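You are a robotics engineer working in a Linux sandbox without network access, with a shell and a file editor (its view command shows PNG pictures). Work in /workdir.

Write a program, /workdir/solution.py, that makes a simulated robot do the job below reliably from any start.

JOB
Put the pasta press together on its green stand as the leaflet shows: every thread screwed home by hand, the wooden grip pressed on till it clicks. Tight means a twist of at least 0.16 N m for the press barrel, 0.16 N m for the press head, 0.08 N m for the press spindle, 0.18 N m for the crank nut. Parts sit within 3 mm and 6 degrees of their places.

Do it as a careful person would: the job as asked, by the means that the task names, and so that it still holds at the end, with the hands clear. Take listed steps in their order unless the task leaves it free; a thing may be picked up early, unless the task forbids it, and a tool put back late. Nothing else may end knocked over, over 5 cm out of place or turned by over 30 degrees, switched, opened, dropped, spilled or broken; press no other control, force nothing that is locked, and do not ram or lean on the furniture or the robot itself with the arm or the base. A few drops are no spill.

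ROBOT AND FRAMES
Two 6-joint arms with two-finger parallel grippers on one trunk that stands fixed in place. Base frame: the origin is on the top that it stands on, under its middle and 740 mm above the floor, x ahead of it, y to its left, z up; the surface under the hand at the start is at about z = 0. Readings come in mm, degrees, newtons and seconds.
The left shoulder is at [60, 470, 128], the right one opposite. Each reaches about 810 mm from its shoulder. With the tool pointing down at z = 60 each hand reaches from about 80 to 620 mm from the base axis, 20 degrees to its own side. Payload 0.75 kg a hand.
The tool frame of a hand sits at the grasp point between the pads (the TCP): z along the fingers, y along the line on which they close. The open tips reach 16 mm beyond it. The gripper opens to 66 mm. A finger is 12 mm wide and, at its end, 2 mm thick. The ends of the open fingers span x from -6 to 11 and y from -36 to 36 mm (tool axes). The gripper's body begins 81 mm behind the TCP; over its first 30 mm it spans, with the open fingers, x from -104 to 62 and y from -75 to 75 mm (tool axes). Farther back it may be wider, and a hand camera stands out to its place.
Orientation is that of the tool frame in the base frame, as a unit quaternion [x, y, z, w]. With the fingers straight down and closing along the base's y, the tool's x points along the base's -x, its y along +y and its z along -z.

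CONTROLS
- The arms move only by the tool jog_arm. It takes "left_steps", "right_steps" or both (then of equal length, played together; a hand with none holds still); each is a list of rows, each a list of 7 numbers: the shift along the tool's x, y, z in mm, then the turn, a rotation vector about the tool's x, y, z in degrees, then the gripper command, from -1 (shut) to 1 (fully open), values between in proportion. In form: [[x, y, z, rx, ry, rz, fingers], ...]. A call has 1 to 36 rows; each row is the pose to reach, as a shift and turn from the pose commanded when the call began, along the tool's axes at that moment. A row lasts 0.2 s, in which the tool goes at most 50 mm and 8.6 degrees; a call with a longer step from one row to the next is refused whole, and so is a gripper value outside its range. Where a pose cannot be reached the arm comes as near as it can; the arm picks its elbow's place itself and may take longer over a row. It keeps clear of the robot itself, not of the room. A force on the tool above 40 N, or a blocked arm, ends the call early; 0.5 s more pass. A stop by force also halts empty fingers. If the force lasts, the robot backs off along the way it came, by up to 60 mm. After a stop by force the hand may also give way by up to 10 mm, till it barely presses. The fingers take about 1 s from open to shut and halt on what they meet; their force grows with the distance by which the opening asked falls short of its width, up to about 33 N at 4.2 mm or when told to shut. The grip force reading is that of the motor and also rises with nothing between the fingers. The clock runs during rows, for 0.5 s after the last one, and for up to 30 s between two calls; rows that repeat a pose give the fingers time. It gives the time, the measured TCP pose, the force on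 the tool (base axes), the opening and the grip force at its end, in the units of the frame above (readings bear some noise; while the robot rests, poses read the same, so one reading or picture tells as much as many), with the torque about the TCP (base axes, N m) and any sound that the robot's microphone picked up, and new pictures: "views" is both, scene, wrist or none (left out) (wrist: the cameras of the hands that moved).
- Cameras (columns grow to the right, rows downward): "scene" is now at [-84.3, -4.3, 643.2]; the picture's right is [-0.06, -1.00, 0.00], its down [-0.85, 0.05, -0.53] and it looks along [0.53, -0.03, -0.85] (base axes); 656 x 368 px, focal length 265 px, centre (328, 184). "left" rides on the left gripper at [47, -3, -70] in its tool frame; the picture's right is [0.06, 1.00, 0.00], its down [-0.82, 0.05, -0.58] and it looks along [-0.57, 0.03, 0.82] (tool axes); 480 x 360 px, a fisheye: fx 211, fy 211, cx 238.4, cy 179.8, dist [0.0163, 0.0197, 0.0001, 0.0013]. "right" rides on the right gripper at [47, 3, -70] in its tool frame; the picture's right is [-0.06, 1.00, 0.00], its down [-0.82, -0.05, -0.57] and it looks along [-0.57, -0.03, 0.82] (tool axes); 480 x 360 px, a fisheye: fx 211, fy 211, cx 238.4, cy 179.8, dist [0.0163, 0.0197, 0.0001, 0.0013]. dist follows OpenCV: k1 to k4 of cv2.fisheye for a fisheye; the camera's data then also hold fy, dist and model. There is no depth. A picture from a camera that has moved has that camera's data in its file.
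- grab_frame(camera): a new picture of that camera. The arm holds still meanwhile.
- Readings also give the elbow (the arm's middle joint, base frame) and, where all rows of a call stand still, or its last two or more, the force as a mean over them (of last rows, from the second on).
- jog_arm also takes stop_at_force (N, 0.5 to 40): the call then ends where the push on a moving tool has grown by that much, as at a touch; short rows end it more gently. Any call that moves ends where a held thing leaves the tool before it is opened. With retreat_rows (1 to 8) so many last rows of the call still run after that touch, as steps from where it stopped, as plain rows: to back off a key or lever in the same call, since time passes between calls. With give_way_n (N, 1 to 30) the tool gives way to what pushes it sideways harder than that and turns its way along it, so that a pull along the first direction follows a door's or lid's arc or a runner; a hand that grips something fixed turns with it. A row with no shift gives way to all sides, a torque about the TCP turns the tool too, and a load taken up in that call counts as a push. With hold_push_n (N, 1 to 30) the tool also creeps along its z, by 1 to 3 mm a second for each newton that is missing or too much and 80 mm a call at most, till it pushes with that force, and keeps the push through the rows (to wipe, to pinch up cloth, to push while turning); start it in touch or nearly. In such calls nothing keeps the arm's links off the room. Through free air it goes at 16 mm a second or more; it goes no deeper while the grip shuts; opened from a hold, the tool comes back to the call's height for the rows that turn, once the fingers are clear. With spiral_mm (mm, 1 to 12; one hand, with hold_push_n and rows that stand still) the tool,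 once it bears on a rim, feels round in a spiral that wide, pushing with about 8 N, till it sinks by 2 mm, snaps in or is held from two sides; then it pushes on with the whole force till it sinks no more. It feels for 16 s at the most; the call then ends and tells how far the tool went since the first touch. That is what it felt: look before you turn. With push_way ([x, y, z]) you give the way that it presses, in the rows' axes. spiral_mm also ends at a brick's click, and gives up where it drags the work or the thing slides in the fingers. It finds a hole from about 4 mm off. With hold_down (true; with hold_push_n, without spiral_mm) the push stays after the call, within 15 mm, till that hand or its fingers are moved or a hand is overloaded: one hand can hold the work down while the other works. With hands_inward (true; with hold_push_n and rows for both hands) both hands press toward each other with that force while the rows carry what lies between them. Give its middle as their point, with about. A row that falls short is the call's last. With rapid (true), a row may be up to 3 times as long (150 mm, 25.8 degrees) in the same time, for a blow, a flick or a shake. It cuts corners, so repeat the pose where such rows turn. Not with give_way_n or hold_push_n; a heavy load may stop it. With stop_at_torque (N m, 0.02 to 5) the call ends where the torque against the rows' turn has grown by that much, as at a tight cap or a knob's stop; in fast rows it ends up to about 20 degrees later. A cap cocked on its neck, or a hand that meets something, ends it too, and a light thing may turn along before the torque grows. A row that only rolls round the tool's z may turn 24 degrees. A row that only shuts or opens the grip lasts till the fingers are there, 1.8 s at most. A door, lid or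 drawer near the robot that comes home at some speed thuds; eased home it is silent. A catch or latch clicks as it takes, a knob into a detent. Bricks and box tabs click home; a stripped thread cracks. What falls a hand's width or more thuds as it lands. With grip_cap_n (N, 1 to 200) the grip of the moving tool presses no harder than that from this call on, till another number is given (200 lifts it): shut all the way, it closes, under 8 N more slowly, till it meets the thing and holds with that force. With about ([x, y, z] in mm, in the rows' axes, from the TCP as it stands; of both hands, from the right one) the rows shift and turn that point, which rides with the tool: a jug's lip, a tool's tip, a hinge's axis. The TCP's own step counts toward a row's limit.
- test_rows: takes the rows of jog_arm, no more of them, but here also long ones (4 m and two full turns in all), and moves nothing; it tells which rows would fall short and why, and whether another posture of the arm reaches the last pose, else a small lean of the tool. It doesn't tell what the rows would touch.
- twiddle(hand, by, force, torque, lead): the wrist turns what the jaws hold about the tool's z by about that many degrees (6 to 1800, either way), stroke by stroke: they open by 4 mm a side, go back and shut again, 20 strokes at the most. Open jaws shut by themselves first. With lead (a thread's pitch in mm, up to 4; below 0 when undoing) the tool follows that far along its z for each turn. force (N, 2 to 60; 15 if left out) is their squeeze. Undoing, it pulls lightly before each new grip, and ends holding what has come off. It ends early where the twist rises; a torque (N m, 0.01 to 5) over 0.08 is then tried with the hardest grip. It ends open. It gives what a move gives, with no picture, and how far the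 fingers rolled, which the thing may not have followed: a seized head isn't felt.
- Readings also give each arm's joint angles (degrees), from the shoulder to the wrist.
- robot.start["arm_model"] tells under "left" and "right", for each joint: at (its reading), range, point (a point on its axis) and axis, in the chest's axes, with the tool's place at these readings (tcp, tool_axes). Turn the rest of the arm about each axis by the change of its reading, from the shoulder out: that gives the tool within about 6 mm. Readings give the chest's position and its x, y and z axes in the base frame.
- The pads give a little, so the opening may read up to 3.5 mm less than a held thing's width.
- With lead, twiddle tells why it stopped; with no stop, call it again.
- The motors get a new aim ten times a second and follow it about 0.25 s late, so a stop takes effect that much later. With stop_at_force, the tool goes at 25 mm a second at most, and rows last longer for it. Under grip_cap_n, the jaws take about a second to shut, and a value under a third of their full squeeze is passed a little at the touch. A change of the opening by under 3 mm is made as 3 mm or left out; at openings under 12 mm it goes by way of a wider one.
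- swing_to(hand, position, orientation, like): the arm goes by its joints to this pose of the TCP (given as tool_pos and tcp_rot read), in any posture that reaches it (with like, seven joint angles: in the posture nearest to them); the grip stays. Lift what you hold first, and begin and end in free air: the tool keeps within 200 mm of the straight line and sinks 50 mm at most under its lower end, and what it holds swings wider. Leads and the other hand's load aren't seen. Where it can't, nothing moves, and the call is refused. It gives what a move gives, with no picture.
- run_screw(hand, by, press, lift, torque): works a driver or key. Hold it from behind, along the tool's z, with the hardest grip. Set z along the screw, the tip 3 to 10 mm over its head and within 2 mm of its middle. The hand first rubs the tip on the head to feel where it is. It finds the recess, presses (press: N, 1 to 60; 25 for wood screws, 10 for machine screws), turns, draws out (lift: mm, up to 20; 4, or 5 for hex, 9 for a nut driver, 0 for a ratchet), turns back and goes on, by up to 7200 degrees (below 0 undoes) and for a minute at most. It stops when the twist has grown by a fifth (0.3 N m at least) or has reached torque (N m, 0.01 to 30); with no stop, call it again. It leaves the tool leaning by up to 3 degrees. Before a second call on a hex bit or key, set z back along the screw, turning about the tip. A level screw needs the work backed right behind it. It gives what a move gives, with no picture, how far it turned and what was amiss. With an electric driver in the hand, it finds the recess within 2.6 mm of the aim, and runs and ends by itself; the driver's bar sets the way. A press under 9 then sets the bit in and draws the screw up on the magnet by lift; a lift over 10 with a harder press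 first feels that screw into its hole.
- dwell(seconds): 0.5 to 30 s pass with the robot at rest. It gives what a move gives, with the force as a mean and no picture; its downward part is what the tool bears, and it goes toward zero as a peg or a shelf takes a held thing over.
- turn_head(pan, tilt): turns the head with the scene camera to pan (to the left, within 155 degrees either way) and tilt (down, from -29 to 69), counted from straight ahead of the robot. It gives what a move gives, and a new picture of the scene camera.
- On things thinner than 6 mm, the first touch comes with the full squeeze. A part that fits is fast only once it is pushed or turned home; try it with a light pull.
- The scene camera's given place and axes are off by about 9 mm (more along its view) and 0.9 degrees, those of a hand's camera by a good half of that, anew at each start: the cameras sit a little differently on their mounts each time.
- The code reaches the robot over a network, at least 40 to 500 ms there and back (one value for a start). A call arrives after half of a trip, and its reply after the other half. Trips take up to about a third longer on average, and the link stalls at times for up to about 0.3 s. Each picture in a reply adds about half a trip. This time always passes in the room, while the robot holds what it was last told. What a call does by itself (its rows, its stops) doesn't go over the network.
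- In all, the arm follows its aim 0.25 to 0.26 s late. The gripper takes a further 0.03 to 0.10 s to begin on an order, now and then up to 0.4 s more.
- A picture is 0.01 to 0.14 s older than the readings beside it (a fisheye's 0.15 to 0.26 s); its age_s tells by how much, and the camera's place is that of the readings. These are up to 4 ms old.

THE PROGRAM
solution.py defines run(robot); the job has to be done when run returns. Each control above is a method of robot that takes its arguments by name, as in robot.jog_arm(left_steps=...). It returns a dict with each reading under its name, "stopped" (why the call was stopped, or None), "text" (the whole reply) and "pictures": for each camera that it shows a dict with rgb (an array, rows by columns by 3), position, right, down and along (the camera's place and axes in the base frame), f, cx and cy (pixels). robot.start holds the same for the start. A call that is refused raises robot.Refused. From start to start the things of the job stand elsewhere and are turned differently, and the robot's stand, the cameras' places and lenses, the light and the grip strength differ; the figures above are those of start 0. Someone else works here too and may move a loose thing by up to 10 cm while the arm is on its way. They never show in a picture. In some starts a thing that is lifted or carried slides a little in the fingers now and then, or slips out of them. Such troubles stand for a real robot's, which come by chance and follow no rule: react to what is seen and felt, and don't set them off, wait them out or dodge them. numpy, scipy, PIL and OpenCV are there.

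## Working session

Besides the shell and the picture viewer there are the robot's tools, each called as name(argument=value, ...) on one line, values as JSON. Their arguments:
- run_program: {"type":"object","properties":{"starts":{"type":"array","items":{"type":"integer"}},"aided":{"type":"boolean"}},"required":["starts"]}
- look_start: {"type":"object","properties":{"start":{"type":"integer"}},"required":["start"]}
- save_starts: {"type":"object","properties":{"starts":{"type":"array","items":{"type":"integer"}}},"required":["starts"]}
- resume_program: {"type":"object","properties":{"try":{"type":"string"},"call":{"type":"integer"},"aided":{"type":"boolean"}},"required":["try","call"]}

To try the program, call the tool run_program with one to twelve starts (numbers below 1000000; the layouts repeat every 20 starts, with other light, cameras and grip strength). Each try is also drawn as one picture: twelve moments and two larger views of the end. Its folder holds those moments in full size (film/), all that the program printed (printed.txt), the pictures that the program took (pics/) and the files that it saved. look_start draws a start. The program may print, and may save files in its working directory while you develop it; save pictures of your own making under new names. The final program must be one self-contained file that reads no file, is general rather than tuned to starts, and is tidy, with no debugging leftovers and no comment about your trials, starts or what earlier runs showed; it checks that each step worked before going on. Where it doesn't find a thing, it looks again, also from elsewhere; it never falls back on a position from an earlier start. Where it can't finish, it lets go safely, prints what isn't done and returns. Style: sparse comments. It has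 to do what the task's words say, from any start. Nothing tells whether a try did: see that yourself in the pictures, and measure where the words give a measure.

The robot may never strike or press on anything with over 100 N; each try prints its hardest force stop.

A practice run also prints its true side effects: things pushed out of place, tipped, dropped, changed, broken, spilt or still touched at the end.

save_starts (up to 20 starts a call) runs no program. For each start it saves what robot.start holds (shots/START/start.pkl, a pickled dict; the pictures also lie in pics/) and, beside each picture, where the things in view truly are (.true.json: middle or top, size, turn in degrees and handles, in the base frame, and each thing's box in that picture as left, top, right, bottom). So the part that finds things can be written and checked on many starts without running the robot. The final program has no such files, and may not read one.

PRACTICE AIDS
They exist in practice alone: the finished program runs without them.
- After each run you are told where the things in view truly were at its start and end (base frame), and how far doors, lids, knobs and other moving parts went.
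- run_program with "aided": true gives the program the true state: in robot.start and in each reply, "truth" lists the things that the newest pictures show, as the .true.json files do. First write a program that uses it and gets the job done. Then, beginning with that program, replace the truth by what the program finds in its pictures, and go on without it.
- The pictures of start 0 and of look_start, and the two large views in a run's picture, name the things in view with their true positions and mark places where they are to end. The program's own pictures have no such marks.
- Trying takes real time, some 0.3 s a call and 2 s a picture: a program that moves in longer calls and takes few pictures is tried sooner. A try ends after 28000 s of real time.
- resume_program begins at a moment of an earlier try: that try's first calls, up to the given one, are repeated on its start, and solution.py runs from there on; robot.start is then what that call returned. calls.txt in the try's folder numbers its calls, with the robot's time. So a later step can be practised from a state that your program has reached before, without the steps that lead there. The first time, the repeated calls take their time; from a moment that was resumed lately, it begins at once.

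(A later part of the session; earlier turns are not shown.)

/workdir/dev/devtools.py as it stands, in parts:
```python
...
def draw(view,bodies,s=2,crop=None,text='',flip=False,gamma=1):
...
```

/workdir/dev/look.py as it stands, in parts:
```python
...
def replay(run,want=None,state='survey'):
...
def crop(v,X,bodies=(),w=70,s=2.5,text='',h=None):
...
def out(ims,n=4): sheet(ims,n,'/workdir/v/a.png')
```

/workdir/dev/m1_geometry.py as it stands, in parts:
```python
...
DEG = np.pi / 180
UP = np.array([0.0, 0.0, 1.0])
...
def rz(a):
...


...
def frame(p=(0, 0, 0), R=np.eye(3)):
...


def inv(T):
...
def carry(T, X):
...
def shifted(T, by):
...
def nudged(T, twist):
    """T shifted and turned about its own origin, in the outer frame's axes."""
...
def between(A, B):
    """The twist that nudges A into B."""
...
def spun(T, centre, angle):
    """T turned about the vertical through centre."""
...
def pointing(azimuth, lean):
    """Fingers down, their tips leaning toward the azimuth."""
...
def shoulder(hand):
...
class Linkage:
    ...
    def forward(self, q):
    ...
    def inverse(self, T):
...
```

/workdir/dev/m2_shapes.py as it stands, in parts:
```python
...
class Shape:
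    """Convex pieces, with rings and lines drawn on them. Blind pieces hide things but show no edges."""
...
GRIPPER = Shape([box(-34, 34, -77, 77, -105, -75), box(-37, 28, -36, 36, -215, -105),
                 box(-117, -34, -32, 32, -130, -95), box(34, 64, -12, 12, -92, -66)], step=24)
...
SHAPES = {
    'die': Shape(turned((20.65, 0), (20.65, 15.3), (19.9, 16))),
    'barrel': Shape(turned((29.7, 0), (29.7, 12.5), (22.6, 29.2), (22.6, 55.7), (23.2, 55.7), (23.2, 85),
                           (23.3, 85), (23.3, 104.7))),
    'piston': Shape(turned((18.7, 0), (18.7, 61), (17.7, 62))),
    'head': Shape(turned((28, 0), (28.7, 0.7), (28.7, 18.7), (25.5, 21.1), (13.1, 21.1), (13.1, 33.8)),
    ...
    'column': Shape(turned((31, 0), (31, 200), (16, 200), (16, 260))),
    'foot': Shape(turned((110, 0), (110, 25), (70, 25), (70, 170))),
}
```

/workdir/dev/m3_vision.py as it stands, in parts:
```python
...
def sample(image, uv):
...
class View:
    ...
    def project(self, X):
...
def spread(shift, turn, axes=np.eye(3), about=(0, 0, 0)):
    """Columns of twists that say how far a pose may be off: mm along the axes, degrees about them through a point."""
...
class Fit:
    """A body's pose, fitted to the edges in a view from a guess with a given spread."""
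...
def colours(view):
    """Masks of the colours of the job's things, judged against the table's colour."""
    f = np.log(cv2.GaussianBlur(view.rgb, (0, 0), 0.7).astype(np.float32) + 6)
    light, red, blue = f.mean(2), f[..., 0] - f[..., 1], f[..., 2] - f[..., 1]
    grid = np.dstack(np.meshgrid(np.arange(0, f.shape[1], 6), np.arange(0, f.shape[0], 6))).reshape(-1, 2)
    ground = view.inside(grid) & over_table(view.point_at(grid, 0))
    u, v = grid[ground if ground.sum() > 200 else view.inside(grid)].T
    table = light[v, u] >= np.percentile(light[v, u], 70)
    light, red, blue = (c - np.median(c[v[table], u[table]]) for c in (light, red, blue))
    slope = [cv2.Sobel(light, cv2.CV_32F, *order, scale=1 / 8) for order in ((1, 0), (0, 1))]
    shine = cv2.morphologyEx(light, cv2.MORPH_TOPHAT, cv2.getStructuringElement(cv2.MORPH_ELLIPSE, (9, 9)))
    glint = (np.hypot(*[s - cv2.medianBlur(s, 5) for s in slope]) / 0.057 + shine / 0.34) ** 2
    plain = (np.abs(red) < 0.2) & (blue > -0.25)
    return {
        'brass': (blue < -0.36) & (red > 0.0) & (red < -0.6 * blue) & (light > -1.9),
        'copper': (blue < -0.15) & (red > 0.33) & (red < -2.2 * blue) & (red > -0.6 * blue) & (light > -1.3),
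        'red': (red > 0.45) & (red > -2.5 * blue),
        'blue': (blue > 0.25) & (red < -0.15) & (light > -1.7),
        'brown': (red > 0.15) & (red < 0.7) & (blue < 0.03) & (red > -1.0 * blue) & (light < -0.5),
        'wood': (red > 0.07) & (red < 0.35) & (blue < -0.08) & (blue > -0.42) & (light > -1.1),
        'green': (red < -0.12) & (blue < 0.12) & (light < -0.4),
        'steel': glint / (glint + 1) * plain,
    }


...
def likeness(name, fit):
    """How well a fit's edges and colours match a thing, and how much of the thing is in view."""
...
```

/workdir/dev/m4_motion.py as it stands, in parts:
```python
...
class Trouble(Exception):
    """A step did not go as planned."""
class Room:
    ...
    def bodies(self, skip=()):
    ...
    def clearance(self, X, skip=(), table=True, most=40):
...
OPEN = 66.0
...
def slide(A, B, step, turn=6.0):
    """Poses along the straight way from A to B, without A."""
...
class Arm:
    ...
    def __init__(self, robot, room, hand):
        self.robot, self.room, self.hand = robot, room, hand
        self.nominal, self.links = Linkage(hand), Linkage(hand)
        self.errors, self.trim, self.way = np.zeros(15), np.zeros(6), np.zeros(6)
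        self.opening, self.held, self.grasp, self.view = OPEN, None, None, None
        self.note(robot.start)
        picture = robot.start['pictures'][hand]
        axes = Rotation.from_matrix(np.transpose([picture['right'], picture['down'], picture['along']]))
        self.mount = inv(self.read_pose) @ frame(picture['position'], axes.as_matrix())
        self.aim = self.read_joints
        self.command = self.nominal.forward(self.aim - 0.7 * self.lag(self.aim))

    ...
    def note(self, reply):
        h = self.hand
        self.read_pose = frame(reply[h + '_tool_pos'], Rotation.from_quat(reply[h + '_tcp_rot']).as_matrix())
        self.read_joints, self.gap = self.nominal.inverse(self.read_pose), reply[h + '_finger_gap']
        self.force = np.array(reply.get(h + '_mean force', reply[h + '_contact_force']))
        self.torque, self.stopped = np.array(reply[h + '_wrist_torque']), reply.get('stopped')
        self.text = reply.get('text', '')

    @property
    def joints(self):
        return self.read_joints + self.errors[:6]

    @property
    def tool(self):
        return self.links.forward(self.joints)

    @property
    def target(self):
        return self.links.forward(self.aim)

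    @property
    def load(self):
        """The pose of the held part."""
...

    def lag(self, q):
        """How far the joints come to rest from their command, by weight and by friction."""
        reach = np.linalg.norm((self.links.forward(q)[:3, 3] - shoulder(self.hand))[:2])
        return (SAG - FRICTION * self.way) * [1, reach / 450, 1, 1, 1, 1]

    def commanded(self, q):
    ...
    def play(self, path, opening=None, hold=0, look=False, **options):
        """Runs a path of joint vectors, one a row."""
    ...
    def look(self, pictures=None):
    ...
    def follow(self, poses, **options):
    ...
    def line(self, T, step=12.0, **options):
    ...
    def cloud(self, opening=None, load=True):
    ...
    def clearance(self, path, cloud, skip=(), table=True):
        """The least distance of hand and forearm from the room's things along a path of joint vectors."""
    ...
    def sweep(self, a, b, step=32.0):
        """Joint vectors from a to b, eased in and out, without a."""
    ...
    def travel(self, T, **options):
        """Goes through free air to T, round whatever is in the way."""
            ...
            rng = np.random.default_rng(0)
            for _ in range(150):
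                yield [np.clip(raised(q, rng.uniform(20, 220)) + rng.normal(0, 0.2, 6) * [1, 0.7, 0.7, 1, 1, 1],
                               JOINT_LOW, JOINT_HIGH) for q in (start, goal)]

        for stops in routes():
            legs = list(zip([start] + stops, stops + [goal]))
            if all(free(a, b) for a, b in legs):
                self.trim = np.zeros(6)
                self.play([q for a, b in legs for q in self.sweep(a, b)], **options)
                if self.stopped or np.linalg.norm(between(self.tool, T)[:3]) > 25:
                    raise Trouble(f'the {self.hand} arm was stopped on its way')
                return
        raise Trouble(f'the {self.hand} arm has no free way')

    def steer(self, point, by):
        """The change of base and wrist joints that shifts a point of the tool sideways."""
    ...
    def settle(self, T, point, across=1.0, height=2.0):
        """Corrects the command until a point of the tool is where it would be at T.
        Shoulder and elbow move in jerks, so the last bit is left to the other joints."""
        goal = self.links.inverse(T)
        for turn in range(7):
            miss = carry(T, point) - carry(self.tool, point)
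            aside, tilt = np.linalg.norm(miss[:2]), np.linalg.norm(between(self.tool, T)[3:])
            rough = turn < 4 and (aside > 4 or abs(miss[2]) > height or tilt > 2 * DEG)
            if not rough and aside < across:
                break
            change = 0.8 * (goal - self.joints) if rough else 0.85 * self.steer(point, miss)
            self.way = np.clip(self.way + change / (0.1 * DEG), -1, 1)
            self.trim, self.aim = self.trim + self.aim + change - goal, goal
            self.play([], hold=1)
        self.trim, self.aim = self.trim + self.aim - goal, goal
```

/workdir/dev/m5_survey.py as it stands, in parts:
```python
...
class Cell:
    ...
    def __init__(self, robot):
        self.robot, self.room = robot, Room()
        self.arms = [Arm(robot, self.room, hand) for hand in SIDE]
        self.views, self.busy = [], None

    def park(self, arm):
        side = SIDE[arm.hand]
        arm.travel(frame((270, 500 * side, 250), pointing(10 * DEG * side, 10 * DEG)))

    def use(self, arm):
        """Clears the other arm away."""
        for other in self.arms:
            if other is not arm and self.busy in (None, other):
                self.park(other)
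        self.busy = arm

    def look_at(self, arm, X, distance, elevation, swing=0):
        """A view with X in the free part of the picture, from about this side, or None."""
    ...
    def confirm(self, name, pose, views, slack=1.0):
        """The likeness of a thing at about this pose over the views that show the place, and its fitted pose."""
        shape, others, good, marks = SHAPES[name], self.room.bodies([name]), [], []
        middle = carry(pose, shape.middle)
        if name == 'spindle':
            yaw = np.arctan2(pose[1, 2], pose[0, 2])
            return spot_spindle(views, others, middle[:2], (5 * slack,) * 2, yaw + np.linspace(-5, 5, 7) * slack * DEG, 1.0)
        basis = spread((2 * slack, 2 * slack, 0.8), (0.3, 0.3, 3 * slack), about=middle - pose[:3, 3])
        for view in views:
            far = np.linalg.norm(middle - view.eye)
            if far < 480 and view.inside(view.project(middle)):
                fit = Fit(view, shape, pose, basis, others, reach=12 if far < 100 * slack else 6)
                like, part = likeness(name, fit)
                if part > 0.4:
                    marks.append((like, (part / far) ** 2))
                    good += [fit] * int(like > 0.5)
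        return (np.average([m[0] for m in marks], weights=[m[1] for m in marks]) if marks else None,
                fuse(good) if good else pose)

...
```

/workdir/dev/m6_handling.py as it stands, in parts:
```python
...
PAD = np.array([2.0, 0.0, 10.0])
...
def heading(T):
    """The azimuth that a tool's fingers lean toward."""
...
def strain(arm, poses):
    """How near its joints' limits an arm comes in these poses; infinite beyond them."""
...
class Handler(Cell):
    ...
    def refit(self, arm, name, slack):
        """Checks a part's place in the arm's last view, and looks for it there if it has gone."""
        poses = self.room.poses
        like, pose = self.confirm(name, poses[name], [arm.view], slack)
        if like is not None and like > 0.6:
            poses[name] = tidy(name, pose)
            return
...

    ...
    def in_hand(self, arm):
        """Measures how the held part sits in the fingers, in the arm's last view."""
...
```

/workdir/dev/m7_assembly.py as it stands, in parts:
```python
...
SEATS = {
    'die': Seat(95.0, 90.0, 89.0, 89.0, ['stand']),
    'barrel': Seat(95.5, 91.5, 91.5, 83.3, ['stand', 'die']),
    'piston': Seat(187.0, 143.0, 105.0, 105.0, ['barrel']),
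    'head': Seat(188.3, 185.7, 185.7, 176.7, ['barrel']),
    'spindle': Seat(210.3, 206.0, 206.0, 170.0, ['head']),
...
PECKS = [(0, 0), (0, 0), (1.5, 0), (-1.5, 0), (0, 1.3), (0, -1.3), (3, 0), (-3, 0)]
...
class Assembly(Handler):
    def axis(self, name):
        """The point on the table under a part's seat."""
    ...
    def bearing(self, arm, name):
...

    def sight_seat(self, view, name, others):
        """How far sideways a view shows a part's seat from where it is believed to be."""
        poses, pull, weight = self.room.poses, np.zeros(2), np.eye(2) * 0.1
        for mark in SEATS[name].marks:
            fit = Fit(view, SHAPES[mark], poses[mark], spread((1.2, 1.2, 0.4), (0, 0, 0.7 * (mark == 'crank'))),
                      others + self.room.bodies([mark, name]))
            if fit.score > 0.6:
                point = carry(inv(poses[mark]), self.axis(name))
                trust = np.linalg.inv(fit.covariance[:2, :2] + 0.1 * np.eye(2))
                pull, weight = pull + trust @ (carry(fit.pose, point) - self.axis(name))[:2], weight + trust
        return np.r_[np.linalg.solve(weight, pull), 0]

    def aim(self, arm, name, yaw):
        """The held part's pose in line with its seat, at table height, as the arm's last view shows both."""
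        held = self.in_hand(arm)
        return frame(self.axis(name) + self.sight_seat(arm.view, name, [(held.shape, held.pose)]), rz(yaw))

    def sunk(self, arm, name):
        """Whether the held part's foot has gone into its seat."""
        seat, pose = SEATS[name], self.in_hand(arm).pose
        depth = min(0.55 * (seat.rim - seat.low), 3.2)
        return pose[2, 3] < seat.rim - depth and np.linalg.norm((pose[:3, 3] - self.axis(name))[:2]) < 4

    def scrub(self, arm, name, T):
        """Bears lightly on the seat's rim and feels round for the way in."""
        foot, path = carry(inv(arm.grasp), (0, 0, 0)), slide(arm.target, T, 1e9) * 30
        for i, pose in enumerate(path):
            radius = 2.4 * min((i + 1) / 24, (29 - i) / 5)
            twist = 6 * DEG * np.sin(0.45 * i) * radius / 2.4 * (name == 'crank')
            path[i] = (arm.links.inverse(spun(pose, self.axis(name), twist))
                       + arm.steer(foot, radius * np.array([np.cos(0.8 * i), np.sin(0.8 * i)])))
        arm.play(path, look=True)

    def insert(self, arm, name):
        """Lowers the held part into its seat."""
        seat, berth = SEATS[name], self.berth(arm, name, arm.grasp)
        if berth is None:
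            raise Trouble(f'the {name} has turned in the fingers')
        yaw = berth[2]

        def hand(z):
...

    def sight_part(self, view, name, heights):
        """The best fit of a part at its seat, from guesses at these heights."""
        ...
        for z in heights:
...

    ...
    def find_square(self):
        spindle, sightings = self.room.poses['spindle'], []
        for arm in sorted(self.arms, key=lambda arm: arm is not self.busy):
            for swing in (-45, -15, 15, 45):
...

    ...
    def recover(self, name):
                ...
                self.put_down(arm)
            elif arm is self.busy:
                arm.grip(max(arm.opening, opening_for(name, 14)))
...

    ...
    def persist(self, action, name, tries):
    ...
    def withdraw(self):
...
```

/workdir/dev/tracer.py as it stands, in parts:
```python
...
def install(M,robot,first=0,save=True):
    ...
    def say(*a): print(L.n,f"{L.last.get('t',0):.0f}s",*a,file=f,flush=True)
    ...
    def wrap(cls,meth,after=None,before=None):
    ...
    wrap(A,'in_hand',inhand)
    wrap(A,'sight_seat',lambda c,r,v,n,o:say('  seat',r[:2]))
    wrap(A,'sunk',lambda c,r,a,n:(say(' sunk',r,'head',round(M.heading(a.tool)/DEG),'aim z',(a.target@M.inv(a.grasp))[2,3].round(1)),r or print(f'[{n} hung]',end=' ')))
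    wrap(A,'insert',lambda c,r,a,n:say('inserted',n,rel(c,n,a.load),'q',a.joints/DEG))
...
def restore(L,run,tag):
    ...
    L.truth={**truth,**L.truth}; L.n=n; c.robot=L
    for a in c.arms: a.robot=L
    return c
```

```bash
cd /workdir; cat dev/devtools.py dev/logger.py; grep -n -A60 "MOUNT spindle" runs/035_start9/trace.txt | cut -c1-220 | head -50; ls runs | tail -12
```

```text
import sys; sys.path.insert(0,'/workdir/dev')
from m3_vision import *
from logger import load
from sheet import sheet, label
import pickle, time
np.set_printoptions(precision=2,suppress=True,linewidth=170)
def tool_of(r,h): return frame(r[h+'_tool_pos'],Rotation.from_quat(r[h+'_tcp_rot']).as_matrix())
def cam_of(p): return frame(p['position'],Rotation.from_matrix(np.array([p['right'],p['down'],p['along']]).T).as_matrix())
class FakeArm:
    def __init__(s,start,h):
        s.hand=h; s.held=None; s.errors=np.zeros(15); s.links=Linkage(h); s.mount=inv(tool_of(start,h))@cam_of(start['pictures'][h])
    def correct(s,e): s.errors=e; s.links=Linkage(s.hand,e[12:])
def views_of(run):
    L=load(run); A={h:FakeArm(L[0][2],h) for h in SIDE}; V=[]; truth={}
    for i,(n,kw,r,tag) in enumerate(L):
        if 't' in r: st=r
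        for t in r.get('truth') or []: truth[t['name']]=t
        for h,p in (r.get('pictures') or {}).items():
            if h in SIDE and i:
                a=A[h]; a.read_joints=Linkage(h).inverse(tool_of(st,h)); a.gap=st[h+'_finger_gap']; v=View(a,p); v.i=i; v.tag=tag; v.truth=dict(truth); V.append(v)
    return A,V
COL=[(255,0,255),(0,255,255),(0,255,0),(255,255,0),(255,0,0),(0,0,255)]
def draw(view,bodies,s=2,crop=None,text='',flip=False,gamma=1):
    rgb=view.rgb if gamma==1 else (255*(view.rgb/255)**gamma).astype(np.uint8)
    im=cv2.resize(rgb,None,fx=s,fy=s,interpolation=cv2.INTER_CUBIC)
    for k,b in enumerate(bodies):
        uv=view.contour(b.shape,b.pose,b.others)[2] if isinstance(b,Fit) else view.contour(b[0],b[1],b[2] if len(b)>2 else [(view.fingers,view.tool)])[2]
        for p in uv: cv2.circle(im,tuple(np.round(((p+.5)*s-.5)*16).astype(int)),12,COL[k%6],-1,cv2.LINE_AA,4)
    if crop: im=im[int(crop[1]*s):int(crop[3]*s),int(crop[0]*s):int(crop[2]*s)]
    return label(im[::-1,::-1] if flip else im,text)
NAME={'spaghetti die':'die','blue piston':'piston','press crank':'crank','press barrel':'barrel','press head':'head','crank nut':'nut','wooden crank grip':'grip','spindle holder':'holder','press spindle':'spindle','pasta press leaflet':'leaflet'}
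MID=dict(die=(0,0,8),piston=(0,0,31),crank=(36.5,0,17),barrel=(0,0,52.5),head=(0,0,17),nut=(0,0,7),grip=(0,0,26),holder=(0,0,16),spindle=(0,0,42))
def true_pose(t):
    k=NAME[t['name']]
    if k=='leaflet':
        R=rz(np.radians(t['yaw']+90)); return frame(np.array(t['centre'])*[1,1,0]-R@[88,0,0],R)
    R=rz(np.radians(t['yaw']))@ry(np.radians(t['tilt'] if k!='grip' else -t['tilt']))
    return frame(np.array(t['centre'])-R@MID[k],R)
import pickle, zlib
class Log:
    def __init__(self, robot, first=0):
        self._r = robot; self.start = robot.start; self.Refused = robot.Refused
        self._f = open('log.pkl', 'wb'); self.n = first; self.tag = ''; self.extra = None; self.truth = {}; self.last = robot.start
        self._put('start', {}, robot.start)
    def _put(self, name, kw, r):
        for t in r.get('truth') or []: self.truth[t['name']] = t
        pickle.dump((name, dict(kw, extra=self.extra, n=self.n), r, self.tag), self._f); self._f.flush()
    def __getattr__(self, name):
        if name.startswith('_'): raise AttributeError(name)
        def call(**kw):
            try:
                r = getattr(self._r, name)(**kw)
            except self._r.Refused as e:
                self._put(name, kw, {'refused': str(e)}); raise
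            self.n += 1
            if 't' in r: self.last = r
            self._put(name, kw, r)
            return r
        return call
def load(d):
    import glob
    if isinstance(d, int): d = sorted(glob.glob(f'/workdir/runs/{d:03d}_*'))[0]
    out = []
    with open(d + '/log.pkl', 'rb') as f:
        while True:
            try: out.append(pickle.load(f))
            except (EOFError, pickle.UnpicklingError): return out
115:242 548s MOUNT spindle
116-242 548s pick spindle left [116.8  93.9  12.5] q [ 60.7  10.6 124.8  35.9  44.7  76.8]
117-243 554s   confirm spindle 0.85 [ 0.8 -1.7  0. ]
118-244 556s   confirm spindle 0.83 [-0.8  2.   0. ]
119-252 565s   in hand spindle 0.84 n131 s2.4 pad [ 1.4 -0.2 52.8] lean 65 foot [-185.4   15.2   58.5] tilt 90.2 F [ 0.1 -1.  -3.8] true [146.0, 124.0, 61.0] y136 t90
120-252 565s picked spindle left lean 65 gap 24.1 pad [ 1.4 -0.2 52.8] lean now 65
121-253 572s   in hand spindle 0.80 n131 s0.4 pad [ 1.5 -0.1 52.7] lean 66 foot [ -3.5  -0.4 245.1] tilt 1.1 F [-0.1 -1.8 -0.1] true [294.0, 81.0, 288.0] y160 t2
122-253 572s   seat [-0.4  0.1]
123-256 574s   in hand spindle 0.79 n131 s0.3 pad [ 1.7 -0.  52.7] lean 66 foot [  0.    0.3 217.4] tilt 0.4 F [-0.7 -1.9 -1. ] true [299.0, 80.0, 261.0] y159 t1
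124-256 574s   seat [-1.5  0.4]
125-260 578s   settle 4 [0.3 0.2 0.4] 0.5 3.5
126-261 580s   in hand spindle 0.90 n115 s1.7 pad [ 3.7 -0.  53.3] lean 69 foot [ -5.7   0.1 206.7] tilt 3.2 F [-0.4 -0.3  0.5] true [298.0, 79.0, 251.0] y159 t1
127-261 580s  sunk False head -14 aim z 204.0
128-262 587s   in hand spindle 0.91 n114 s0.8 pad [ 3.9  0.  54.2] lean 70 foot [ -5.3   1.3 204.5] tilt 4.6 F [0.4 0.1 1.3] true [300.0, 80.0, 248.0] y157 t0
129-262 587s  sunk False head -13 aim z 202.3
130-266 591s   in hand spindle 0.86 n143 s0.5 pad [ 4.5  0.  54.5] lean 70 foot [ -2.1   0.8 215.9] tilt 0.2 F [ 1.1 -0.9 -0.3] true [301.0, 80.0, 260.0] y157 t5
131-266 591s   seat [-1.2  0.8]
132-268 594s   in hand spindle 0.90 n118 s0.4 pad [ 4.   0.  54.3] lean 70 foot [  0.1   0.6 207.4] tilt 0.9 F [-0.5 -0.2  1.1] true [301.0, 80.0, 252.0] y157 t6
133-268 594s  sunk True head -14 aim z 204.5
134-268 594s inserted spindle [  0.1   0.6 207.4] q [ 81.8   1.1 107.3 -77.   64.2 101.1]
135-269 595s   text heard: thud, thud
136-270 597s   sight spindle 0.33 n110 [  0.2   0.3 209.9] tilt 0.2 true [203.0, 40.0, 13.0] y81 t85
137-271 601s   sight spindle 0.41 n69 [  0.5   0.5 208.7] tilt 0.2 true [203.0, 40.0, 13.0] y81 t85
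138-272 605s   sight spindle 0.31 n74 [  0.3   0.  210. ] tilt 0.3 true [203.0, 40.0, 13.0] y81 t85
139-272 605s TROUBLE in inspect : the spindle is not on the press
140:275 612s MOUNT spindle
141-282 650s found spindle [185.6  53.   12.5] true [203.0, 40.0, 13.0] y81 t85
142-282 650s TROUBLE in mount : no hand can take the spindle where it lies
143:284 653s MOUNT spindle
144-284 653s TROUBLE in mount : no hand can take the spindle where it lies
145:286 656s MOUNT spindle
146-286 656s TROUBLE in mount : no hand can take the spindle where it lies
147:288 658s MOUNT spindle
148-288 658s TROUBLE in mount : no hand can take the spindle where it lies
149:290 661s MOUNT spindle
150-290 661s TROUBLE in mount : no hand can take the spindle where it lies
151:292 664s MOUNT spindle
152-292 664s TROUBLE in mount : no hand can take the spindle where it lies
025_start9
026_start9
027_start9
028_start9
029_start9
030_start9
031_start9
032_start9
033_start9
034_start9
035_start4
035_start9
```

```bash
cd /workdir; grep -n -E "settle|sunk|inserted" runs/035_start9/trace.txt | cut -c1-150 | head -40; cat > dev/t12.py <<'E'
from look import *
import sys
run=sys.argv[1]; a0,a1=int(sys.argv[2]),int(sys.argv[3])
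d='/workdir/runs/'+run; c=pickle.load(open(sorted(glob.glob(f'{d}/state_survey*.pkl'))[0],'rb'))[0]
np.set_printoptions(precision=2, suppress=True, linewidth=200)
cmd={a.hand:None for a in c.arms}
for name,kw,r,t in load(d):
    if name=='start':
        for a in c.arms: a.note(r); cmd[a.hand]=a.nominal.forward(a.read_joints-0.7*SAG*[1,np.linalg.norm((a.read_pose[:3,3]-shoulder(a.hand))[:2])/450,1,1,1,1])
    if name!='jog_arm' or 't' not in r: continue
    for a in c.arms:
        a.note(r)
        rows=kw.get(a.hand+'_steps')
        if rows:
            x=np.array(rows[-1][:6]); cmd[a.hand]=cmd[a.hand]@nudged(np.eye(4),x*[1,1,1,DEG,DEG,DEG])
            if r['stopped'] and 'now the measured one' in r['text']: cmd[a.hand]=a.read_pose
            if a0<=kw['n']+1<=a1:
                qc=a.nominal.inverse(cmd[a.hand]); print(kw['n']+1,len(rows),'cmd',qc/DEG,'lag',(a.read_joints-qc)/DEG,'pad',carry(a.tool,PAD))
E
cd dev; python3 t12.py 035_start9 252 262
```

```text
18:43 114s   settle 5 [-0.1  0.  -1. ] 0.5 3.5
20:44 116s  sunk False head -59 aim z 88.7
22:45 123s  sunk True head -59 aim z 87.2
23:45 123s inserted die [ 0.2 -1.2 89.4] q [ 58.6   9.9 102.1   0.5  48.1  -0.3]
43:77 191s   settle 7 [-1.   0.3 -1.2] 0.5 3.5
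45:78 194s  sunk True head 21 aim z 88.4
46:78 194s inserted barrel [-1.7 -0.1 91.4] q [ 82.   32.2  81.  -75.4  55.  102.1]
78:160 371s   settle 7 [-0.1 -0.1 -0.7] 0.5 3.5
80:161 373s  sunk False head -58 aim z 181.1
82:162 380s  sunk True head -59 aim z 180.1
83:163 384s inserted piston [ -0.5   1.4 147.7] q [58.3  6.3 87.3  0.6 66.9 -0.4]
89:173 399s   settle 4 [-0.3  0.   1.1] 1.0 1.5
96:186 417s   settle 7 [ 0.6 -0.9  1.3] 0.5 3.5
98:187 419s  sunk True head -59 aim z 183.2
99:187 419s inserted head [ -0.3   1.4 185.8] q [58.5  5.9 88.9  0.2 65.4 -0.1]
125:260 578s   settle 4 [0.3 0.2 0.4] 0.5 3.5
127:261 580s  sunk False head -14 aim z 204.0
129:262 587s  sunk False head -13 aim z 202.3
133:268 594s  sunk True head -14 aim z 204.5
134:268 594s inserted spindle [  0.1   0.6 207.4] q [ 81.8   1.1 107.3 -77.   64.2 101.1]
252 1 cmd [ 60.27  10.28 126.09  34.63  44.93  75.66] lag [ 0.68 -0.31 -0.37  0.61 -0.9   1.2 ] pad [151.9  130.05   8.89]
253 10 cmd [ 60.27   2.71 122.06  29.64  53.22  83.42] lag [ 0.67  0.86  0.4   0.14 -1.29  1.33] pad [153.69 130.26  56.93]
254 31 cmd [ 81.4   -1.45  99.78 -68.71  65.41  88.73] lag [ 0.58  0.65 -0.83  0.16  1.76  0.97] pad [298.82  78.81 297.87]
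255 5 cmd [ 81.44  -0.36 103.13 -70.51  63.83  93.12] lag [ 0.58  0.4  -0.82  0.24  2.01  1.07] pad [298.92  79.1  275.55]
256 1 cmd [ 80.55  -0.39 103.96 -70.63  62.31  91.92] lag [ 0.63  0.46 -0.83  0.22  1.81  1.39] pad [302.89  78.61 270.16]
258 1 cmd [ 80.81  -0.39 103.96 -69.96  62.6   91.92] lag [ 0.36  0.52 -0.73  0.06  1.48  1.28] pad [302.3   78.94 267.6 ]
259 1 cmd [ 80.88  -0.39 103.96 -69.91  62.45  91.92] lag [ 0.32  0.48 -0.65  0.09  1.68  1.15] pad [301.99  79.36 267.19]
260 1 cmd [ 80.9   -0.39 103.96 -70.15  62.17  91.92] lag [ 0.44  0.51 -0.65  0.26  2.01  1.15] pad [301.2   78.85 267.2 ]
261 1 cmd [ 80.79  -0.39 103.96 -70.54  62.04  91.92] lag [ 0.56  0.61 -0.78  0.52  2.08  0.82] pad [301.33  77.95 267.61]
262 10 cmd [ 80.79   0.17 105.49 -71.49  61.34  94.44] lag [ 0.57  0.45 -0.94  0.13  1.97  0.54] pad [301.75  77.15 259.71]
```

```bash
cd /workdir; grep -E "confirm|TROUBLE" runs/035_start4/trace.txt | head -8 | cut -c1-150; cd dev; cat > t13.py <<'E'
from look import *
c,V=replay('035_start4',range(26,40))
np.set_printoptions(precision=2)
ims=[]
for n,v in list(V.items())[:6]:
    T=c.room.poses['die']; fit=Fit(v,SHAPES['die'],T,spread(3,0.3),reach=12)
    X=carry(fit.pose,[(0,0,16),(12,0,16),(-12,0,16),(0,12,16),(0,-12,16),(18,0,16),(-18,0,16),(50,0,0),(-50,0,0)])
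    uv=v.project(X); print(n,round(fit.score,2),likeness('die',fit)); print(sample(cv2.GaussianBlur(v.rgb,(0,0),1.5),uv[:,None])[:,0].tolist())
    ims.append(crop(v,X[0],[fit],60,2.5,str(n)))
out(ims,4)
E
python3 t13.py
```

```text
24 85s   confirm die 0.59 [-1.   0.2 -0.3]
24 85s TROUBLE in refit : the die is not where it was
29 104s   confirm die 1.0 [ 0.   0.  -0.2]
31 116s   confirm die 0.52 [-1.7  0.3  0. ]
31 116s TROUBLE in refit : the die is not where it was
36 134s   confirm die 1.0 [ 0.   0.  -0.3]
38 146s   confirm die 0.52 [-1.7  0.6  0.1]
38 146s TROUBLE in refit : the die is not where it was
29 1.0 (np.float64(1.0), 1.0)
[[179, 107, 54], [186, 111, 55], [182, 108, 54], [186, 109, 54], [179, 105, 52], [187, 118, 67], [180, 111, 61], [197, 182, 157], [210, 195, 171]]
31 0.99 (np.float64(0.5199750729748697), 1.0)
[[153, 86, 41], [253, 170, 89], [252, 174, 94], [249, 170, 92], [251, 174, 94], [254, 169, 86], [252, 177, 102], [220, 191, 162], [217, 187, 163]]
36 1.0 (np.float64(1.0), 1.0)
[[178, 102, 48], [193, 115, 59], [188, 112, 58], [193, 114, 57], [183, 108, 53], [191, 121, 66], [187, 114, 61], [204, 188, 164], [217, 202, 177]]
38 0.98 (np.float64(0.5172259374820873), 1.0)
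[[159, 89, 42], [253, 171, 88], [253, 178, 96], [251, 174, 94], [252, 175, 94], [254, 169, 86], [251, 179, 103], [223, 192, 163], [219, 190, 165]]
```

```bash
cd /workdir/dev; mkdir -p old/a; cp m[1-7]*.py old/a/; python3 - <<'E'
import re
def sub(f,a,b,n=1):
    s=open(f).read(); assert s.count(a)>=1,(f,a); open(f,'w').write(s.replace(a,b) if n==0 else s.replace(a,b,n))
sub('m3_vision.py',"""    plain = (np.abs(red)""","""    coppery = (red > 0.33) & (red > -0.6 * blue) | (red > 0.12) & (view.rgb[..., 0] > 244)
    plain = (np.abs(red)""")
sub('m3_vision.py',"""'copper': (blue < -0.15) & (red > 0.33) & (red < -2.2 * blue) & (red > -0.6 * blue) & (light > -1.3),""","""'copper': coppery & (blue < -0.15) & (red < -2.2 * blue) & (light > -1.3),""")
sub('m2_shapes.py',"""    'foot': Shape(""","""    'gripper': GRIPPER,
    'foot': Shape(""")
# motion
sub('m4_motion.py',"""self.opening, self.held, self.grasp, self.view = OPEN, None, None, None""","""self.opening, self.held, self.grasp, self.view, self.parked = OPEN, None, None, None, False""")
sub('m4_motion.py',"""                self.trim = np.zeros(6)
                self.play([q for a, b in legs for q in self.sweep(a, b)], **options)
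                if self.stopped or np.linalg.norm(between(self.tool, T)[:3]) > 25:
                    raise Trouble(f'the {self.hand} arm was stopped on its way')
                return""","""                self.trim, self.parked = np.zeros(6), False
                self.play([q for a, b in legs for q in self.sweep(a, b)], **options)
                if self.stopped or np.linalg.norm(between(self.tool, T)[:3]) > 25:
                    raise Trouble(f'the {self.hand} arm was stopped on its way')
                self.aim = self.joints
                self.command = self.commanded(self.aim)
                return""")
sub('m4_motion.py',"""            change = 0.8 * (goal - self.joints) if rough else 0.85 * self.steer(point, miss)
            self.way = np.clip(self.way + change / (0.1 * DEG), -1, 1)
            self.trim, self.aim = self.trim + self.aim + change - goal, goal
            self.play([], hold=1)
        self.trim, self.aim = self.trim + self.aim - goal, goal
""","""            self.amend(0.8 * (goal - self.joints) if rough else 0.85 * self.steer(point, miss))
            self.trim, self.aim = self.trim + self.aim - goal, goal
            self.play([], hold=1)
        self.trim, self.aim = self.trim + self.aim - goal, goal

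    def amend(self, change):
        self.way, self.trim = np.clip(self.way + change / (0.1 * DEG), -1, 1), self.trim + change

    def lower(self, T, point, step=1.8):
        \"\"\"Sinks in short steps until a point of the tool is as low as it would be at T, steering it into line.\"\"\"
        for _ in range(12):
            miss = carry(T, point) - carry(self.tool, point)
            if miss[2] > -step / 2:
                break
            self.amend(0.7 * self.steer(point, miss))
            self.follow([shifted(self.target, -step * UP)])
""")
sub('m5_survey.py',"self.views, self.busy = [], None","self.views = []")
sub('m5_survey.py',"""pointing(10 * DEG * side, 10 * DEG)))
""","""pointing(10 * DEG * side, 10 * DEG)))
        arm.parked = True
""")
sub('m5_survey.py',"""            if other is not arm and self.busy in (None, other):
                self.park(other)
        self.busy = arm
""","""            if other is not arm and not other.parked and not other.held:
                self.park(other)
""")
sub('m5_survey.py',"good += [fit] * int(like > 0.5)","good += [fit] * int(like > 0.45)")
sub('m6_handling.py',"like is not None and like > 0.6","like is not None and like > 0.55")
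s=open('m7_assembly.py').read()
a=s.index("    def sight_seat("); b=s.index("    def sight_part(")
s=s[:a]+'''    def sight_seat(self, view, name, others):
        """How far a view shows a part's seat from where it is believed to be."""
        poses, pull, weight = self.room.poses, np.zeros(3), np.eye(3) * 0.1
        for mark in SEATS[name].marks:
            fit = Fit(view, SHAPES[mark], poses[mark], spread((1.2, 1.2, 0.6), (0, 0, 0.7 * (mark == 'crank'))),
                      others + self.room.bodies([mark, name]))
            if fit.score > 0.6:
                point = carry(inv(poses[mark]), self.axis(name))
                trust = np.linalg.inv(fit.covariance[:3, :3] + 0.1 * np.eye(3))
                pull, weight = pull + trust @ (carry(fit.pose, point) - self.axis(name)), weight + trust
        return np.linalg.solve(weight, pull)

    def watch(self, arm, name):
        """Brings the other hand to where its camera sees a part's seat from the side. Returns it, or None."""
        other = next(other for other in self.arms if other is not arm)
        swing = np.clip(wrap(heading(arm.tool) + np.pi / 2 - self.bearing(other, name), np.pi) / DEG, -45, 45)
        self.room.poses['gripper'] = arm.tool
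        try:
            return self.look_at(other, self.axis(name) + SEATS[name].rim * UP, 160, 22, swing) and other
        finally:
            del self.room.poses['gripper']

    def measure(self, arm, watcher, name):
        """Measures the held part against its seat, whose place in the arm's last view it returns."""
        held = self.in_hand(arm)
        own = self.sight_seat(arm.view, name, [(held.shape, held.pose)]) * [1, 1, 0]
        if watcher:
            watcher.look()
            hand = [(arm.view.fingers, arm.tool), (GRIPPER, arm.tool)]
            gauge = self.sight_seat(watcher.view, name, hand + [(held.shape, held.pose)]) - own
            guess = shifted(held.pose, gauge)
            basis = spread(np.array([2.5, 0.4, 2.0]), np.array([0.4, 3.0, 0.4]), rz(heading(arm.tool)),
                           about=carry(arm.tool, PAD) - held.pose[:3, 3])
            fit = Fit(watcher.view, held.shape, guess, basis, hand + self.room.bodies([name]), reach=12)
            self.dev = fit, held
            if fit.score > 0.6:
                arm.grasp = inv(shifted(fit.pose, -gauge)) @ arm.tool
        return self.axis(name) + own

    def sunk(self, arm, watcher, name):
        """Whether the held part's foot has gone into its seat."""
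        seat, place = SEATS[name], self.measure(arm, watcher, name)
        foot = arm.load[:3, 3] - place
        return foot[2] < seat.rim - min(0.6 * (seat.rim - seat.low), 3.2) and np.linalg.norm(foot[:2]) < 3

    def scrub(self, arm, name, T):
        """Bears lightly on the seat's rim and feels round for the way in."""
        path = slide(arm.target, T, 1e9) * 30
        for i, pose in enumerate(path):
            radius = 2.4 * min((i + 1) / 24, (29 - i) / 5)
            twist = 6 * DEG * np.sin(0.45 * i) * radius / 2.4 * (name == 'crank')
            path[i] = (arm.links.inverse(spun(pose, self.axis(name), twist))
                       + arm.steer(arm.foot, radius * np.array([np.cos(0.8 * i), np.sin(0.8 * i)])))
        arm.play(path, look=True)

    def insert(self, arm, name):
        """Lowers the held part into its seat."""
        seat, berth = SEATS[name], self.berth(arm, name, arm.grasp)
        if berth is None:
            raise Trouble(f'the {name} has turned in the fingers')

        def hand(z):
            return frame(place + z * UP, rz(berth[2])) @ arm.grasp

        place = self.axis(name)
        arm.travel(hand(seat.rim + 24), look=True)
        watcher = self.watch(arm, name)
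        for ahead, aside in PECKS:
            place = self.measure(arm, watcher, name)
            if strain(arm, [hand(seat.rim)]) == np.inf:
                raise Trouble(f'the {name} has turned in the fingers')
            arm.line(hand(seat.rim + 14), 5)
            arm.settle(hand(seat.rim + 13), arm.foot, 2.0, 3.5)
            arm.look()
            place = self.measure(arm, watcher, name) + rz(heading(arm.tool)) @ [ahead, aside, 0]
            arm.settle(hand(arm.load[2, 3]), arm.foot, 1.5, 3.5)
            arm.lower(hand(seat.rim + 1.5), arm.foot)
            bottom = max(seat.low - 2, seat.rim - 6)
            arm.line(shifted(arm.target, (bottom - arm.load[2, 3]) * UP), 1.5, look=True)
            if not self.sunk(arm, watcher, name):
                self.scrub(arm, name, shifted(arm.target, -UP))
                if not self.sunk(arm, watcher, name):
                    arm.line(shifted(arm.target, 30 * UP), 4, look=True)
                    continue
            if seat.low < bottom:
                arm.line(shifted(arm.target, (seat.low - bottom) * UP), 3)
            return
        raise Trouble(f'the {name} does not go into its seat')

'''+s[b:]
s=s.replace("key=lambda arm: arm is not self.busy","key=lambda arm: arm.parked").replace("elif arm is self.busy:","elif not arm.parked:")
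open('m7_assembly.py','w').write(s)
sub('m4_motion.py',"""    def lag(self, q):""","""    @property
    def foot(self):
        \"\"\"The held part's origin in the tool's frame.\"\"\"
        return inv(self.grasp)[:3, 3]

    def lag(self, q):""")
sub('tracer.py',"""    wrap(A,'sight_seat',lambda c,r,v,n,o:say('  seat',r[:2]))
    wrap(A,'sunk',lambda c,r,a,n:""","""    wrap(A,'sight_seat',lambda c,r,v,n,o:say('  seat',r))
    def measured(c,r,a,w,n):
        if w:
            f,h=c.dev; say('  side',f'{f.score:.2f} n{f.count} s{f.surprise:.1f}','foot',a.load[:3,3]-r,'tilt',tilt(a.load),'pad',M.carry(a.grasp,M.PAD),'lean',lean(a.grasp))
            import devtools,cv2
            u=lambda v,X:v.project(X).clip([70,80],[410,280])
            ims=[devtools.draw(x.view,[x],3,(*(u(x.view,X)-[70,80]),*(u(x.view,X)+[70,80])),f'{L.n} {n}',flip=True) for x in (h,f) for X in [M.carry(x.pose,x.shape.middle*[0,0,.7])]]
            cv2.imwrite(f'm_{L.n:03d}.png',np.hstack([np.array(i)[:478,:418] for i in ims])[...,::-1])
    wrap(A,'measure',measured)
    wrap(M.Arm,'lower',lambda a,r,T,p:say('  lowered',L.n-a.n0,M.carry(T,p)-M.carry(a.tool,p)),lambda a,*x:setattr(a,'n0',L.n))
    wrap(A,'sunk',lambda c,r,a,w,n:""")
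sub('tracer.py',"""    for a in c.arms: a.robot=L
    return c""","""    for a in c.arms:
        a.robot=L
        if not hasattr(a,'parked'): a.parked=c.busy is not a
    return c""")
E
cat > /workdir/dev/res.py <<'E'
import sys; sys.path.insert(0, '/workdir/dev')
import m7_assembly as M, tracer as T
def go(robot,run,tag,names,tries=3):
    L=T.install(M,robot); c=T.restore(L,run,tag)
    try:
        for n in names: c.persist(c.mount,n,tries)
        print('ok')
    except M.Trouble as e: print('stopped',e)
    c.withdraw()
E
cat > /workdir/solution.py <<'E'
import sys; sys.path.insert(0, '/workdir/dev')
import res
def run(robot): res.go(robot,'035_start9','spindle_242',['spindle','crank','nut','grip'],2)
E
cat sheet.py | head -12; python3 -c "import m7_assembly"
```

```text
import sys; sys.path.insert(0,'/workdir/dev')
from logger import load
import cv2, numpy as np
def sheet(ims, cols, path='/workdir/v/a.png'):
    h=max(i.shape[0] for i in ims); w=max(i.shape[1] for i in ims)
    ims=[np.pad(i,((0,h-i.shape[0]),(0,w-i.shape[1]),(0,0))) for i in ims]
    while len(ims)%cols: ims.append(ims[0]*0)
    cv2.imwrite(path,np.vstack([np.hstack(ims[i:i+cols]) for i in range(0,len(ims),cols)])[:,:,::-1])
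def label(im,t):
    im=np.ascontiguousarray(im); cv2.putText(im,str(t),(4,16),0,0.5,(255,0,255),1,cv2.LINE_AA); return im
if __name__=='__main__':
    import argparse
```

resume_program(try="035_start9", call=242, aided=true)

```text
start 9: the program ran to its end; ended at 845 s after 120 calls; force stops 0; side effects: none; picture: runs/036_start9/film.png
truly, at the start (base frame, mm): spaghetti die middle [413.0, 121.0, 8.0], turned -66.0 degrees; blue piston middle [327.0, 252.0, 31.0], turned 19.0 degrees; press crank middle [224.0, -106.0, 17.0], turned -31.0 degrees; press barrel middle [398.0, 354.0, 27.0], turned -122.0 degrees; press head middle [180.0, 298.0, 17.0], turned -81.0 degrees; press spindle middle [146.0, 122.0, 13.0], turned -136.0 degrees; crank nut middle [288.0, -214.0, 7.0], turned 107.0 degrees; wooden crank grip middle [185.0, 32.0, 12.0], turned 124.0 degrees; spindle holder middle [370.0, -70.0, 16.0], turned -90.0 degrees; pasta press leaflet middle [582.0, 53.0, 133.0], turned -87.0 degrees
truly, at the end (base frame, mm): press crank middle [168.0, -40.0, 17.0], turned 174.0 degrees; press barrel middle [300.0, 80.0, 136.0], turned 8.0 degrees; press head middle [300.0, 80.0, 194.0], turned 24.0 degrees; press spindle middle [300.0, 80.0, 212.0], turned -103.0 degrees; crank nut middle [288.0, -214.0, 7.0], turned 107.0 degrees; wooden crank grip middle [185.0, 32.0, 12.0], turned 124.0 degrees
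[356 travel: the right arm has no free way] [359 play: the crank slipped out of the fingers] stopped the crank slipped out of the fingers
```

```bash
cd /workdir; grep -v stroke runs/036_start9/trace.txt | cut -c1-170; grep stroke runs/036_start9/trace.txt | cut -c1-140 | sed -n '1,3p;14,30p'; ls runs/036_start9
```

```text
242 548s MOUNT spindle
242 548s pick spindle left [116.8  93.9  12.5] q [ 60.7  10.6 124.8  35.9  44.7  76.8]
243 554s   confirm spindle 0.82 [-0.9  1.1  0. ]
244 556s   confirm spindle 0.78 [ 0.9 -1.8  0. ]
250 564s   in hand spindle 0.92 n130 s2.0 pad [ 1.6  0.  51.5] lean 66 foot [-185.8   13.6   60.1] tilt 90.7 F [-0.1 -0.2 -4.8] true [146.0, 122.0, 62.0] y-48 t90
250 564s picked spindle left lean 65 gap 24.1 pad [ 1.6  0.  51.5] lean now 66
253 580s   in hand spindle 0.78 n131 s0.2 pad [ 1.6 -0.  51.6] lean 65 foot [ -1.1   1.7 231.1] tilt 0.4 F [ 0.7 -0.2  0.2] true [299.0, 83.0, 274.0] y78 t0
253 580s   seat [ 0.5  1.8 -1.1]
254 580s   seat [-0.6 -0.  -0.5]
254 580s   side 0.68 n103 s1.6 foot [ -0.9   3.1 229.6] tilt 0.8 pad [ 4.6  0.3 53.1] lean 66
256 582s   in hand spindle 0.78 n133 s2.1 pad [ 1.9  0.  51.6] lean 65 foot [  1.1  -1.  226.2] tilt 0.1 F [0.3 0.3 0.9] true [301.0, 80.0, 270.0] y78 t0
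256 582s   seat [ 0.5  1.2 -1. ]
257 582s   seat [-0.6 -0.3 -0.7]
257 582s   side 0.87 n97 s1.5 foot [  1.3   0.2 228.4] tilt 0.3 pad [ 4.1 -0.1 49.4] lean 66
266 589s   lowered 9 [ 0.8 -0.3 -0.6]
267 591s   in hand spindle 0.85 n109 s2.1 pad [ 3.6  0.1 52.1] lean 69 foot [  0.7   3.5 203.9] tilt 3.1 F [-0.4  0.8  2.5] true [300.0, 80.0, 248.0] y78 t0
267 591s   seat [ 0.5  2.  -1.3]
268 591s   seat [-0.7 -1.7 -1. ]
268 591s   side 0.71 n75 s1.1 foot [ -0.3  -0.  203.7] tilt 0.2 pad [ 4.6  0.2 52.1] lean 66
268 591s  sunk True head -104 aim z 201.4
268 591s inserted spindle [  0.1   2.  203.7] q [ 36.5   0.9 105.3  70.8  63.  -96.6]
270 596s   sight spindle 0.73 n100 [  0.1   0.4 204.2] tilt 0.3 true [300.0, 80.0, 248.0] y78 t0
345 790s   sight spindle 0.82 n57 [ -0.5   0.1 169.8] tilt 0.0 true [300.0, 80.0, 212.0] y-103 t0
345 790s DONE spindle true [300.0, 80.0, 212.0] y-103 t0
345 790s MOUNT crank
349 803s square -11.1 true [300.0, 80.0, 212.0] y-103 t0
349 803s pick crank left [192.8 -89.3   0.3] q [ 80.2  46.   60.7 -17.1  60.9  55.4]
350 808s   confirm crank 0.87 [-0.5  0.8 -0.5]
351 810s   confirm crank 0.83 [-0.3 -0.1  0. ]
355 816s   in hand crank 0.94 n190 s1.0 pad [23.8 -0.   8.7] lean 19 foot [-109.7 -166.5   44.7] tilt 0.5 F [ 0.6 -1.7 -4.5] true [222.0, -106.0, 62.0] y-32 t1
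355 816s picked crank left lean 20 gap 17.5 pad [23.8 -0.   8.7] lean now 19
356 821s TROUBLE in travel : the right arm has no free way
358 831s   in hand crank 0.94 n185 s2.7 pad [23.3 -0.1  9.8] lean 26 foot [ -95.8 -122.4   54.6] tilt 6.8 F [ 0.3 -0.6 -0.1] true [167.0, -42.0, 67.0] y179 t8
359 833s TROUBLE in play : the crank slipped out of the fingers
270 596s strokes spindle left [  20.     1.3 -118.7]
277 621s   stroke -118 pad [301.7  80.  253.1] Tz 0.08 F [-3.2  4.8 -0.5] gap 24.1 
281 632s   stroke -119 pad [301.7  79.7 250.8] Tz 0.06 F [-3.   3.2  0.2] gap 24.1 
326 762s   stroke -119 pad [301.4  79.6 221.9] Tz 0.03 F [-3.8  3.3  0.5] gap 24.1 
330 772s   stroke -50 pad [300.9  79.4 220.6] Tz -0.14 F [0.  2.  0.5] gap 24.1 stopped in row 9 (left hand): the torque grew by the amount 
336 780s   stroke -11 pad [301.1  79.  218.8] Tz -0.24 F [ 1.1  0.8 -4.7] gap 24.1 stopped in row 3 (left hand): the torque grew by the amou
343 787s   stroke -4 pad [301.1  79.1 219.4] Tz -0.16 F [ 1.5  1.3 -4.9] gap 24.1 stopped in row 3 (left hand): the torque grew by the amoun
calls.txt
film
film.png
log.pkl
m_254.png
m_257.png
m_268.png
pics
printed.txt
solution.py
state_crank_345.pkl
state_spindle_242.pkl
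state_spindle_screw_270.pkl
trace.txt
```

```bash
cd /workdir/runs/036_start9; python3 -c "
import cv2,numpy as np
cv2.imwrite('/workdir/v/a.png',np.vstack([cv2.imread(f) for f in ('m_257.png','m_268.png')]))"; grep -n -i "stopped in row" trace.txt | tail -1 | cut -c1-50; tail -8 calls.txt | cut -c1-200
```

```text
39:343 787s   stroke -4 pad [301.1  79.1 219.4] Tz
355 816.0 s jog_arm
356 821.3 s jog_arm
357 826.4 s jog_arm
358 831.4 s jog_arm
359 833.4 s jog_arm
360 841.3 s jog_arm
361 844.1 s jog_arm
362 845.2 s jog_arm
```

View /workdir/v/a.png

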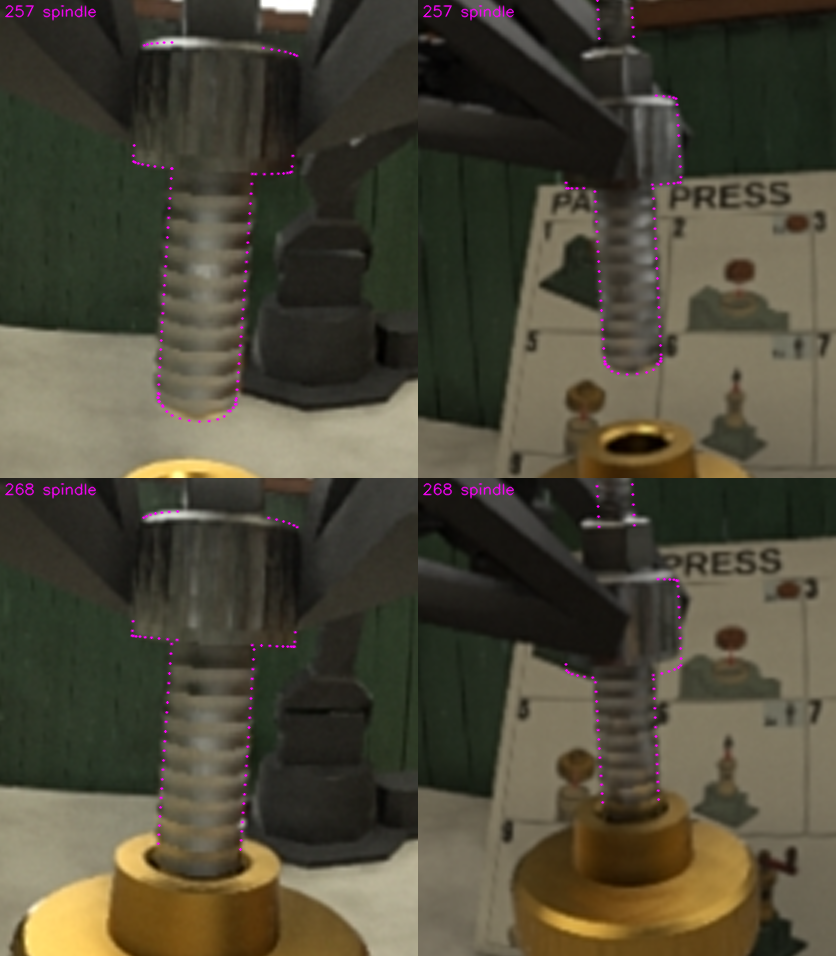

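```bash
cd /workdir/dev; cat > t14.py <<'E'
from look import *
c=pickle.load(open('/workdir/runs/036_start9/state_crank_345.pkl','rb'))[0]
L=load('/workdir/runs/036_start9')
for name,kw,r,t in L:
    if kw['n']==356:
        for a in c.arms: a.note(r); a.aim=a.joints
l,r=c.arms
print(l.joints/DEG,r.joints/DEG,heading(l.tool)/DEG,c.bearing(r,'crank')/DEG,l.tool[:3,3],r.tool[:3,3])
c.room.poses.pop('crank'); l.held='crank'; r.parked=True
def tr(T,**k):
    q=r.links.inverse(T); print('goal',T[:3,3],q/DEG,r.clearance([q],r.cloud()),r.clearance([r.aim],r.cloud()))
    print([round(r.clearance([x],r.cloud())) for x in r.sweep(r.aim,q,22)])
r.travel=tr
c.watch(l,'crank')
E
python3 t14.py
```

```text
[ 54.6  16.1  60.7  13.5  90.4 -44.4] [ -7.4 -34.6 117.4  -0.4  86.6   2.4] -100.68395325434562 66.1427911061166 [299.9  56.2 279.1] [ 269.3 -499.9  249.8]
goal [233.7  48.5 285.3] [ 89.4  18.9  76.5 -67.4  67.8  86.5] 32.399678470998765 40
[40, 40, 40, 40, 40, 40, 40, 40, 40, 40, 40, 40, 40, 40, 40, 40, 40, 40, 40, 40, 40, 40, 40, 40, 40, 40, 40, 40, 40, 40, 40, 40, 40, 33, 22, 13, 0, -10, -14, -9, -1, 8, 18, 27, 30, 32]
```

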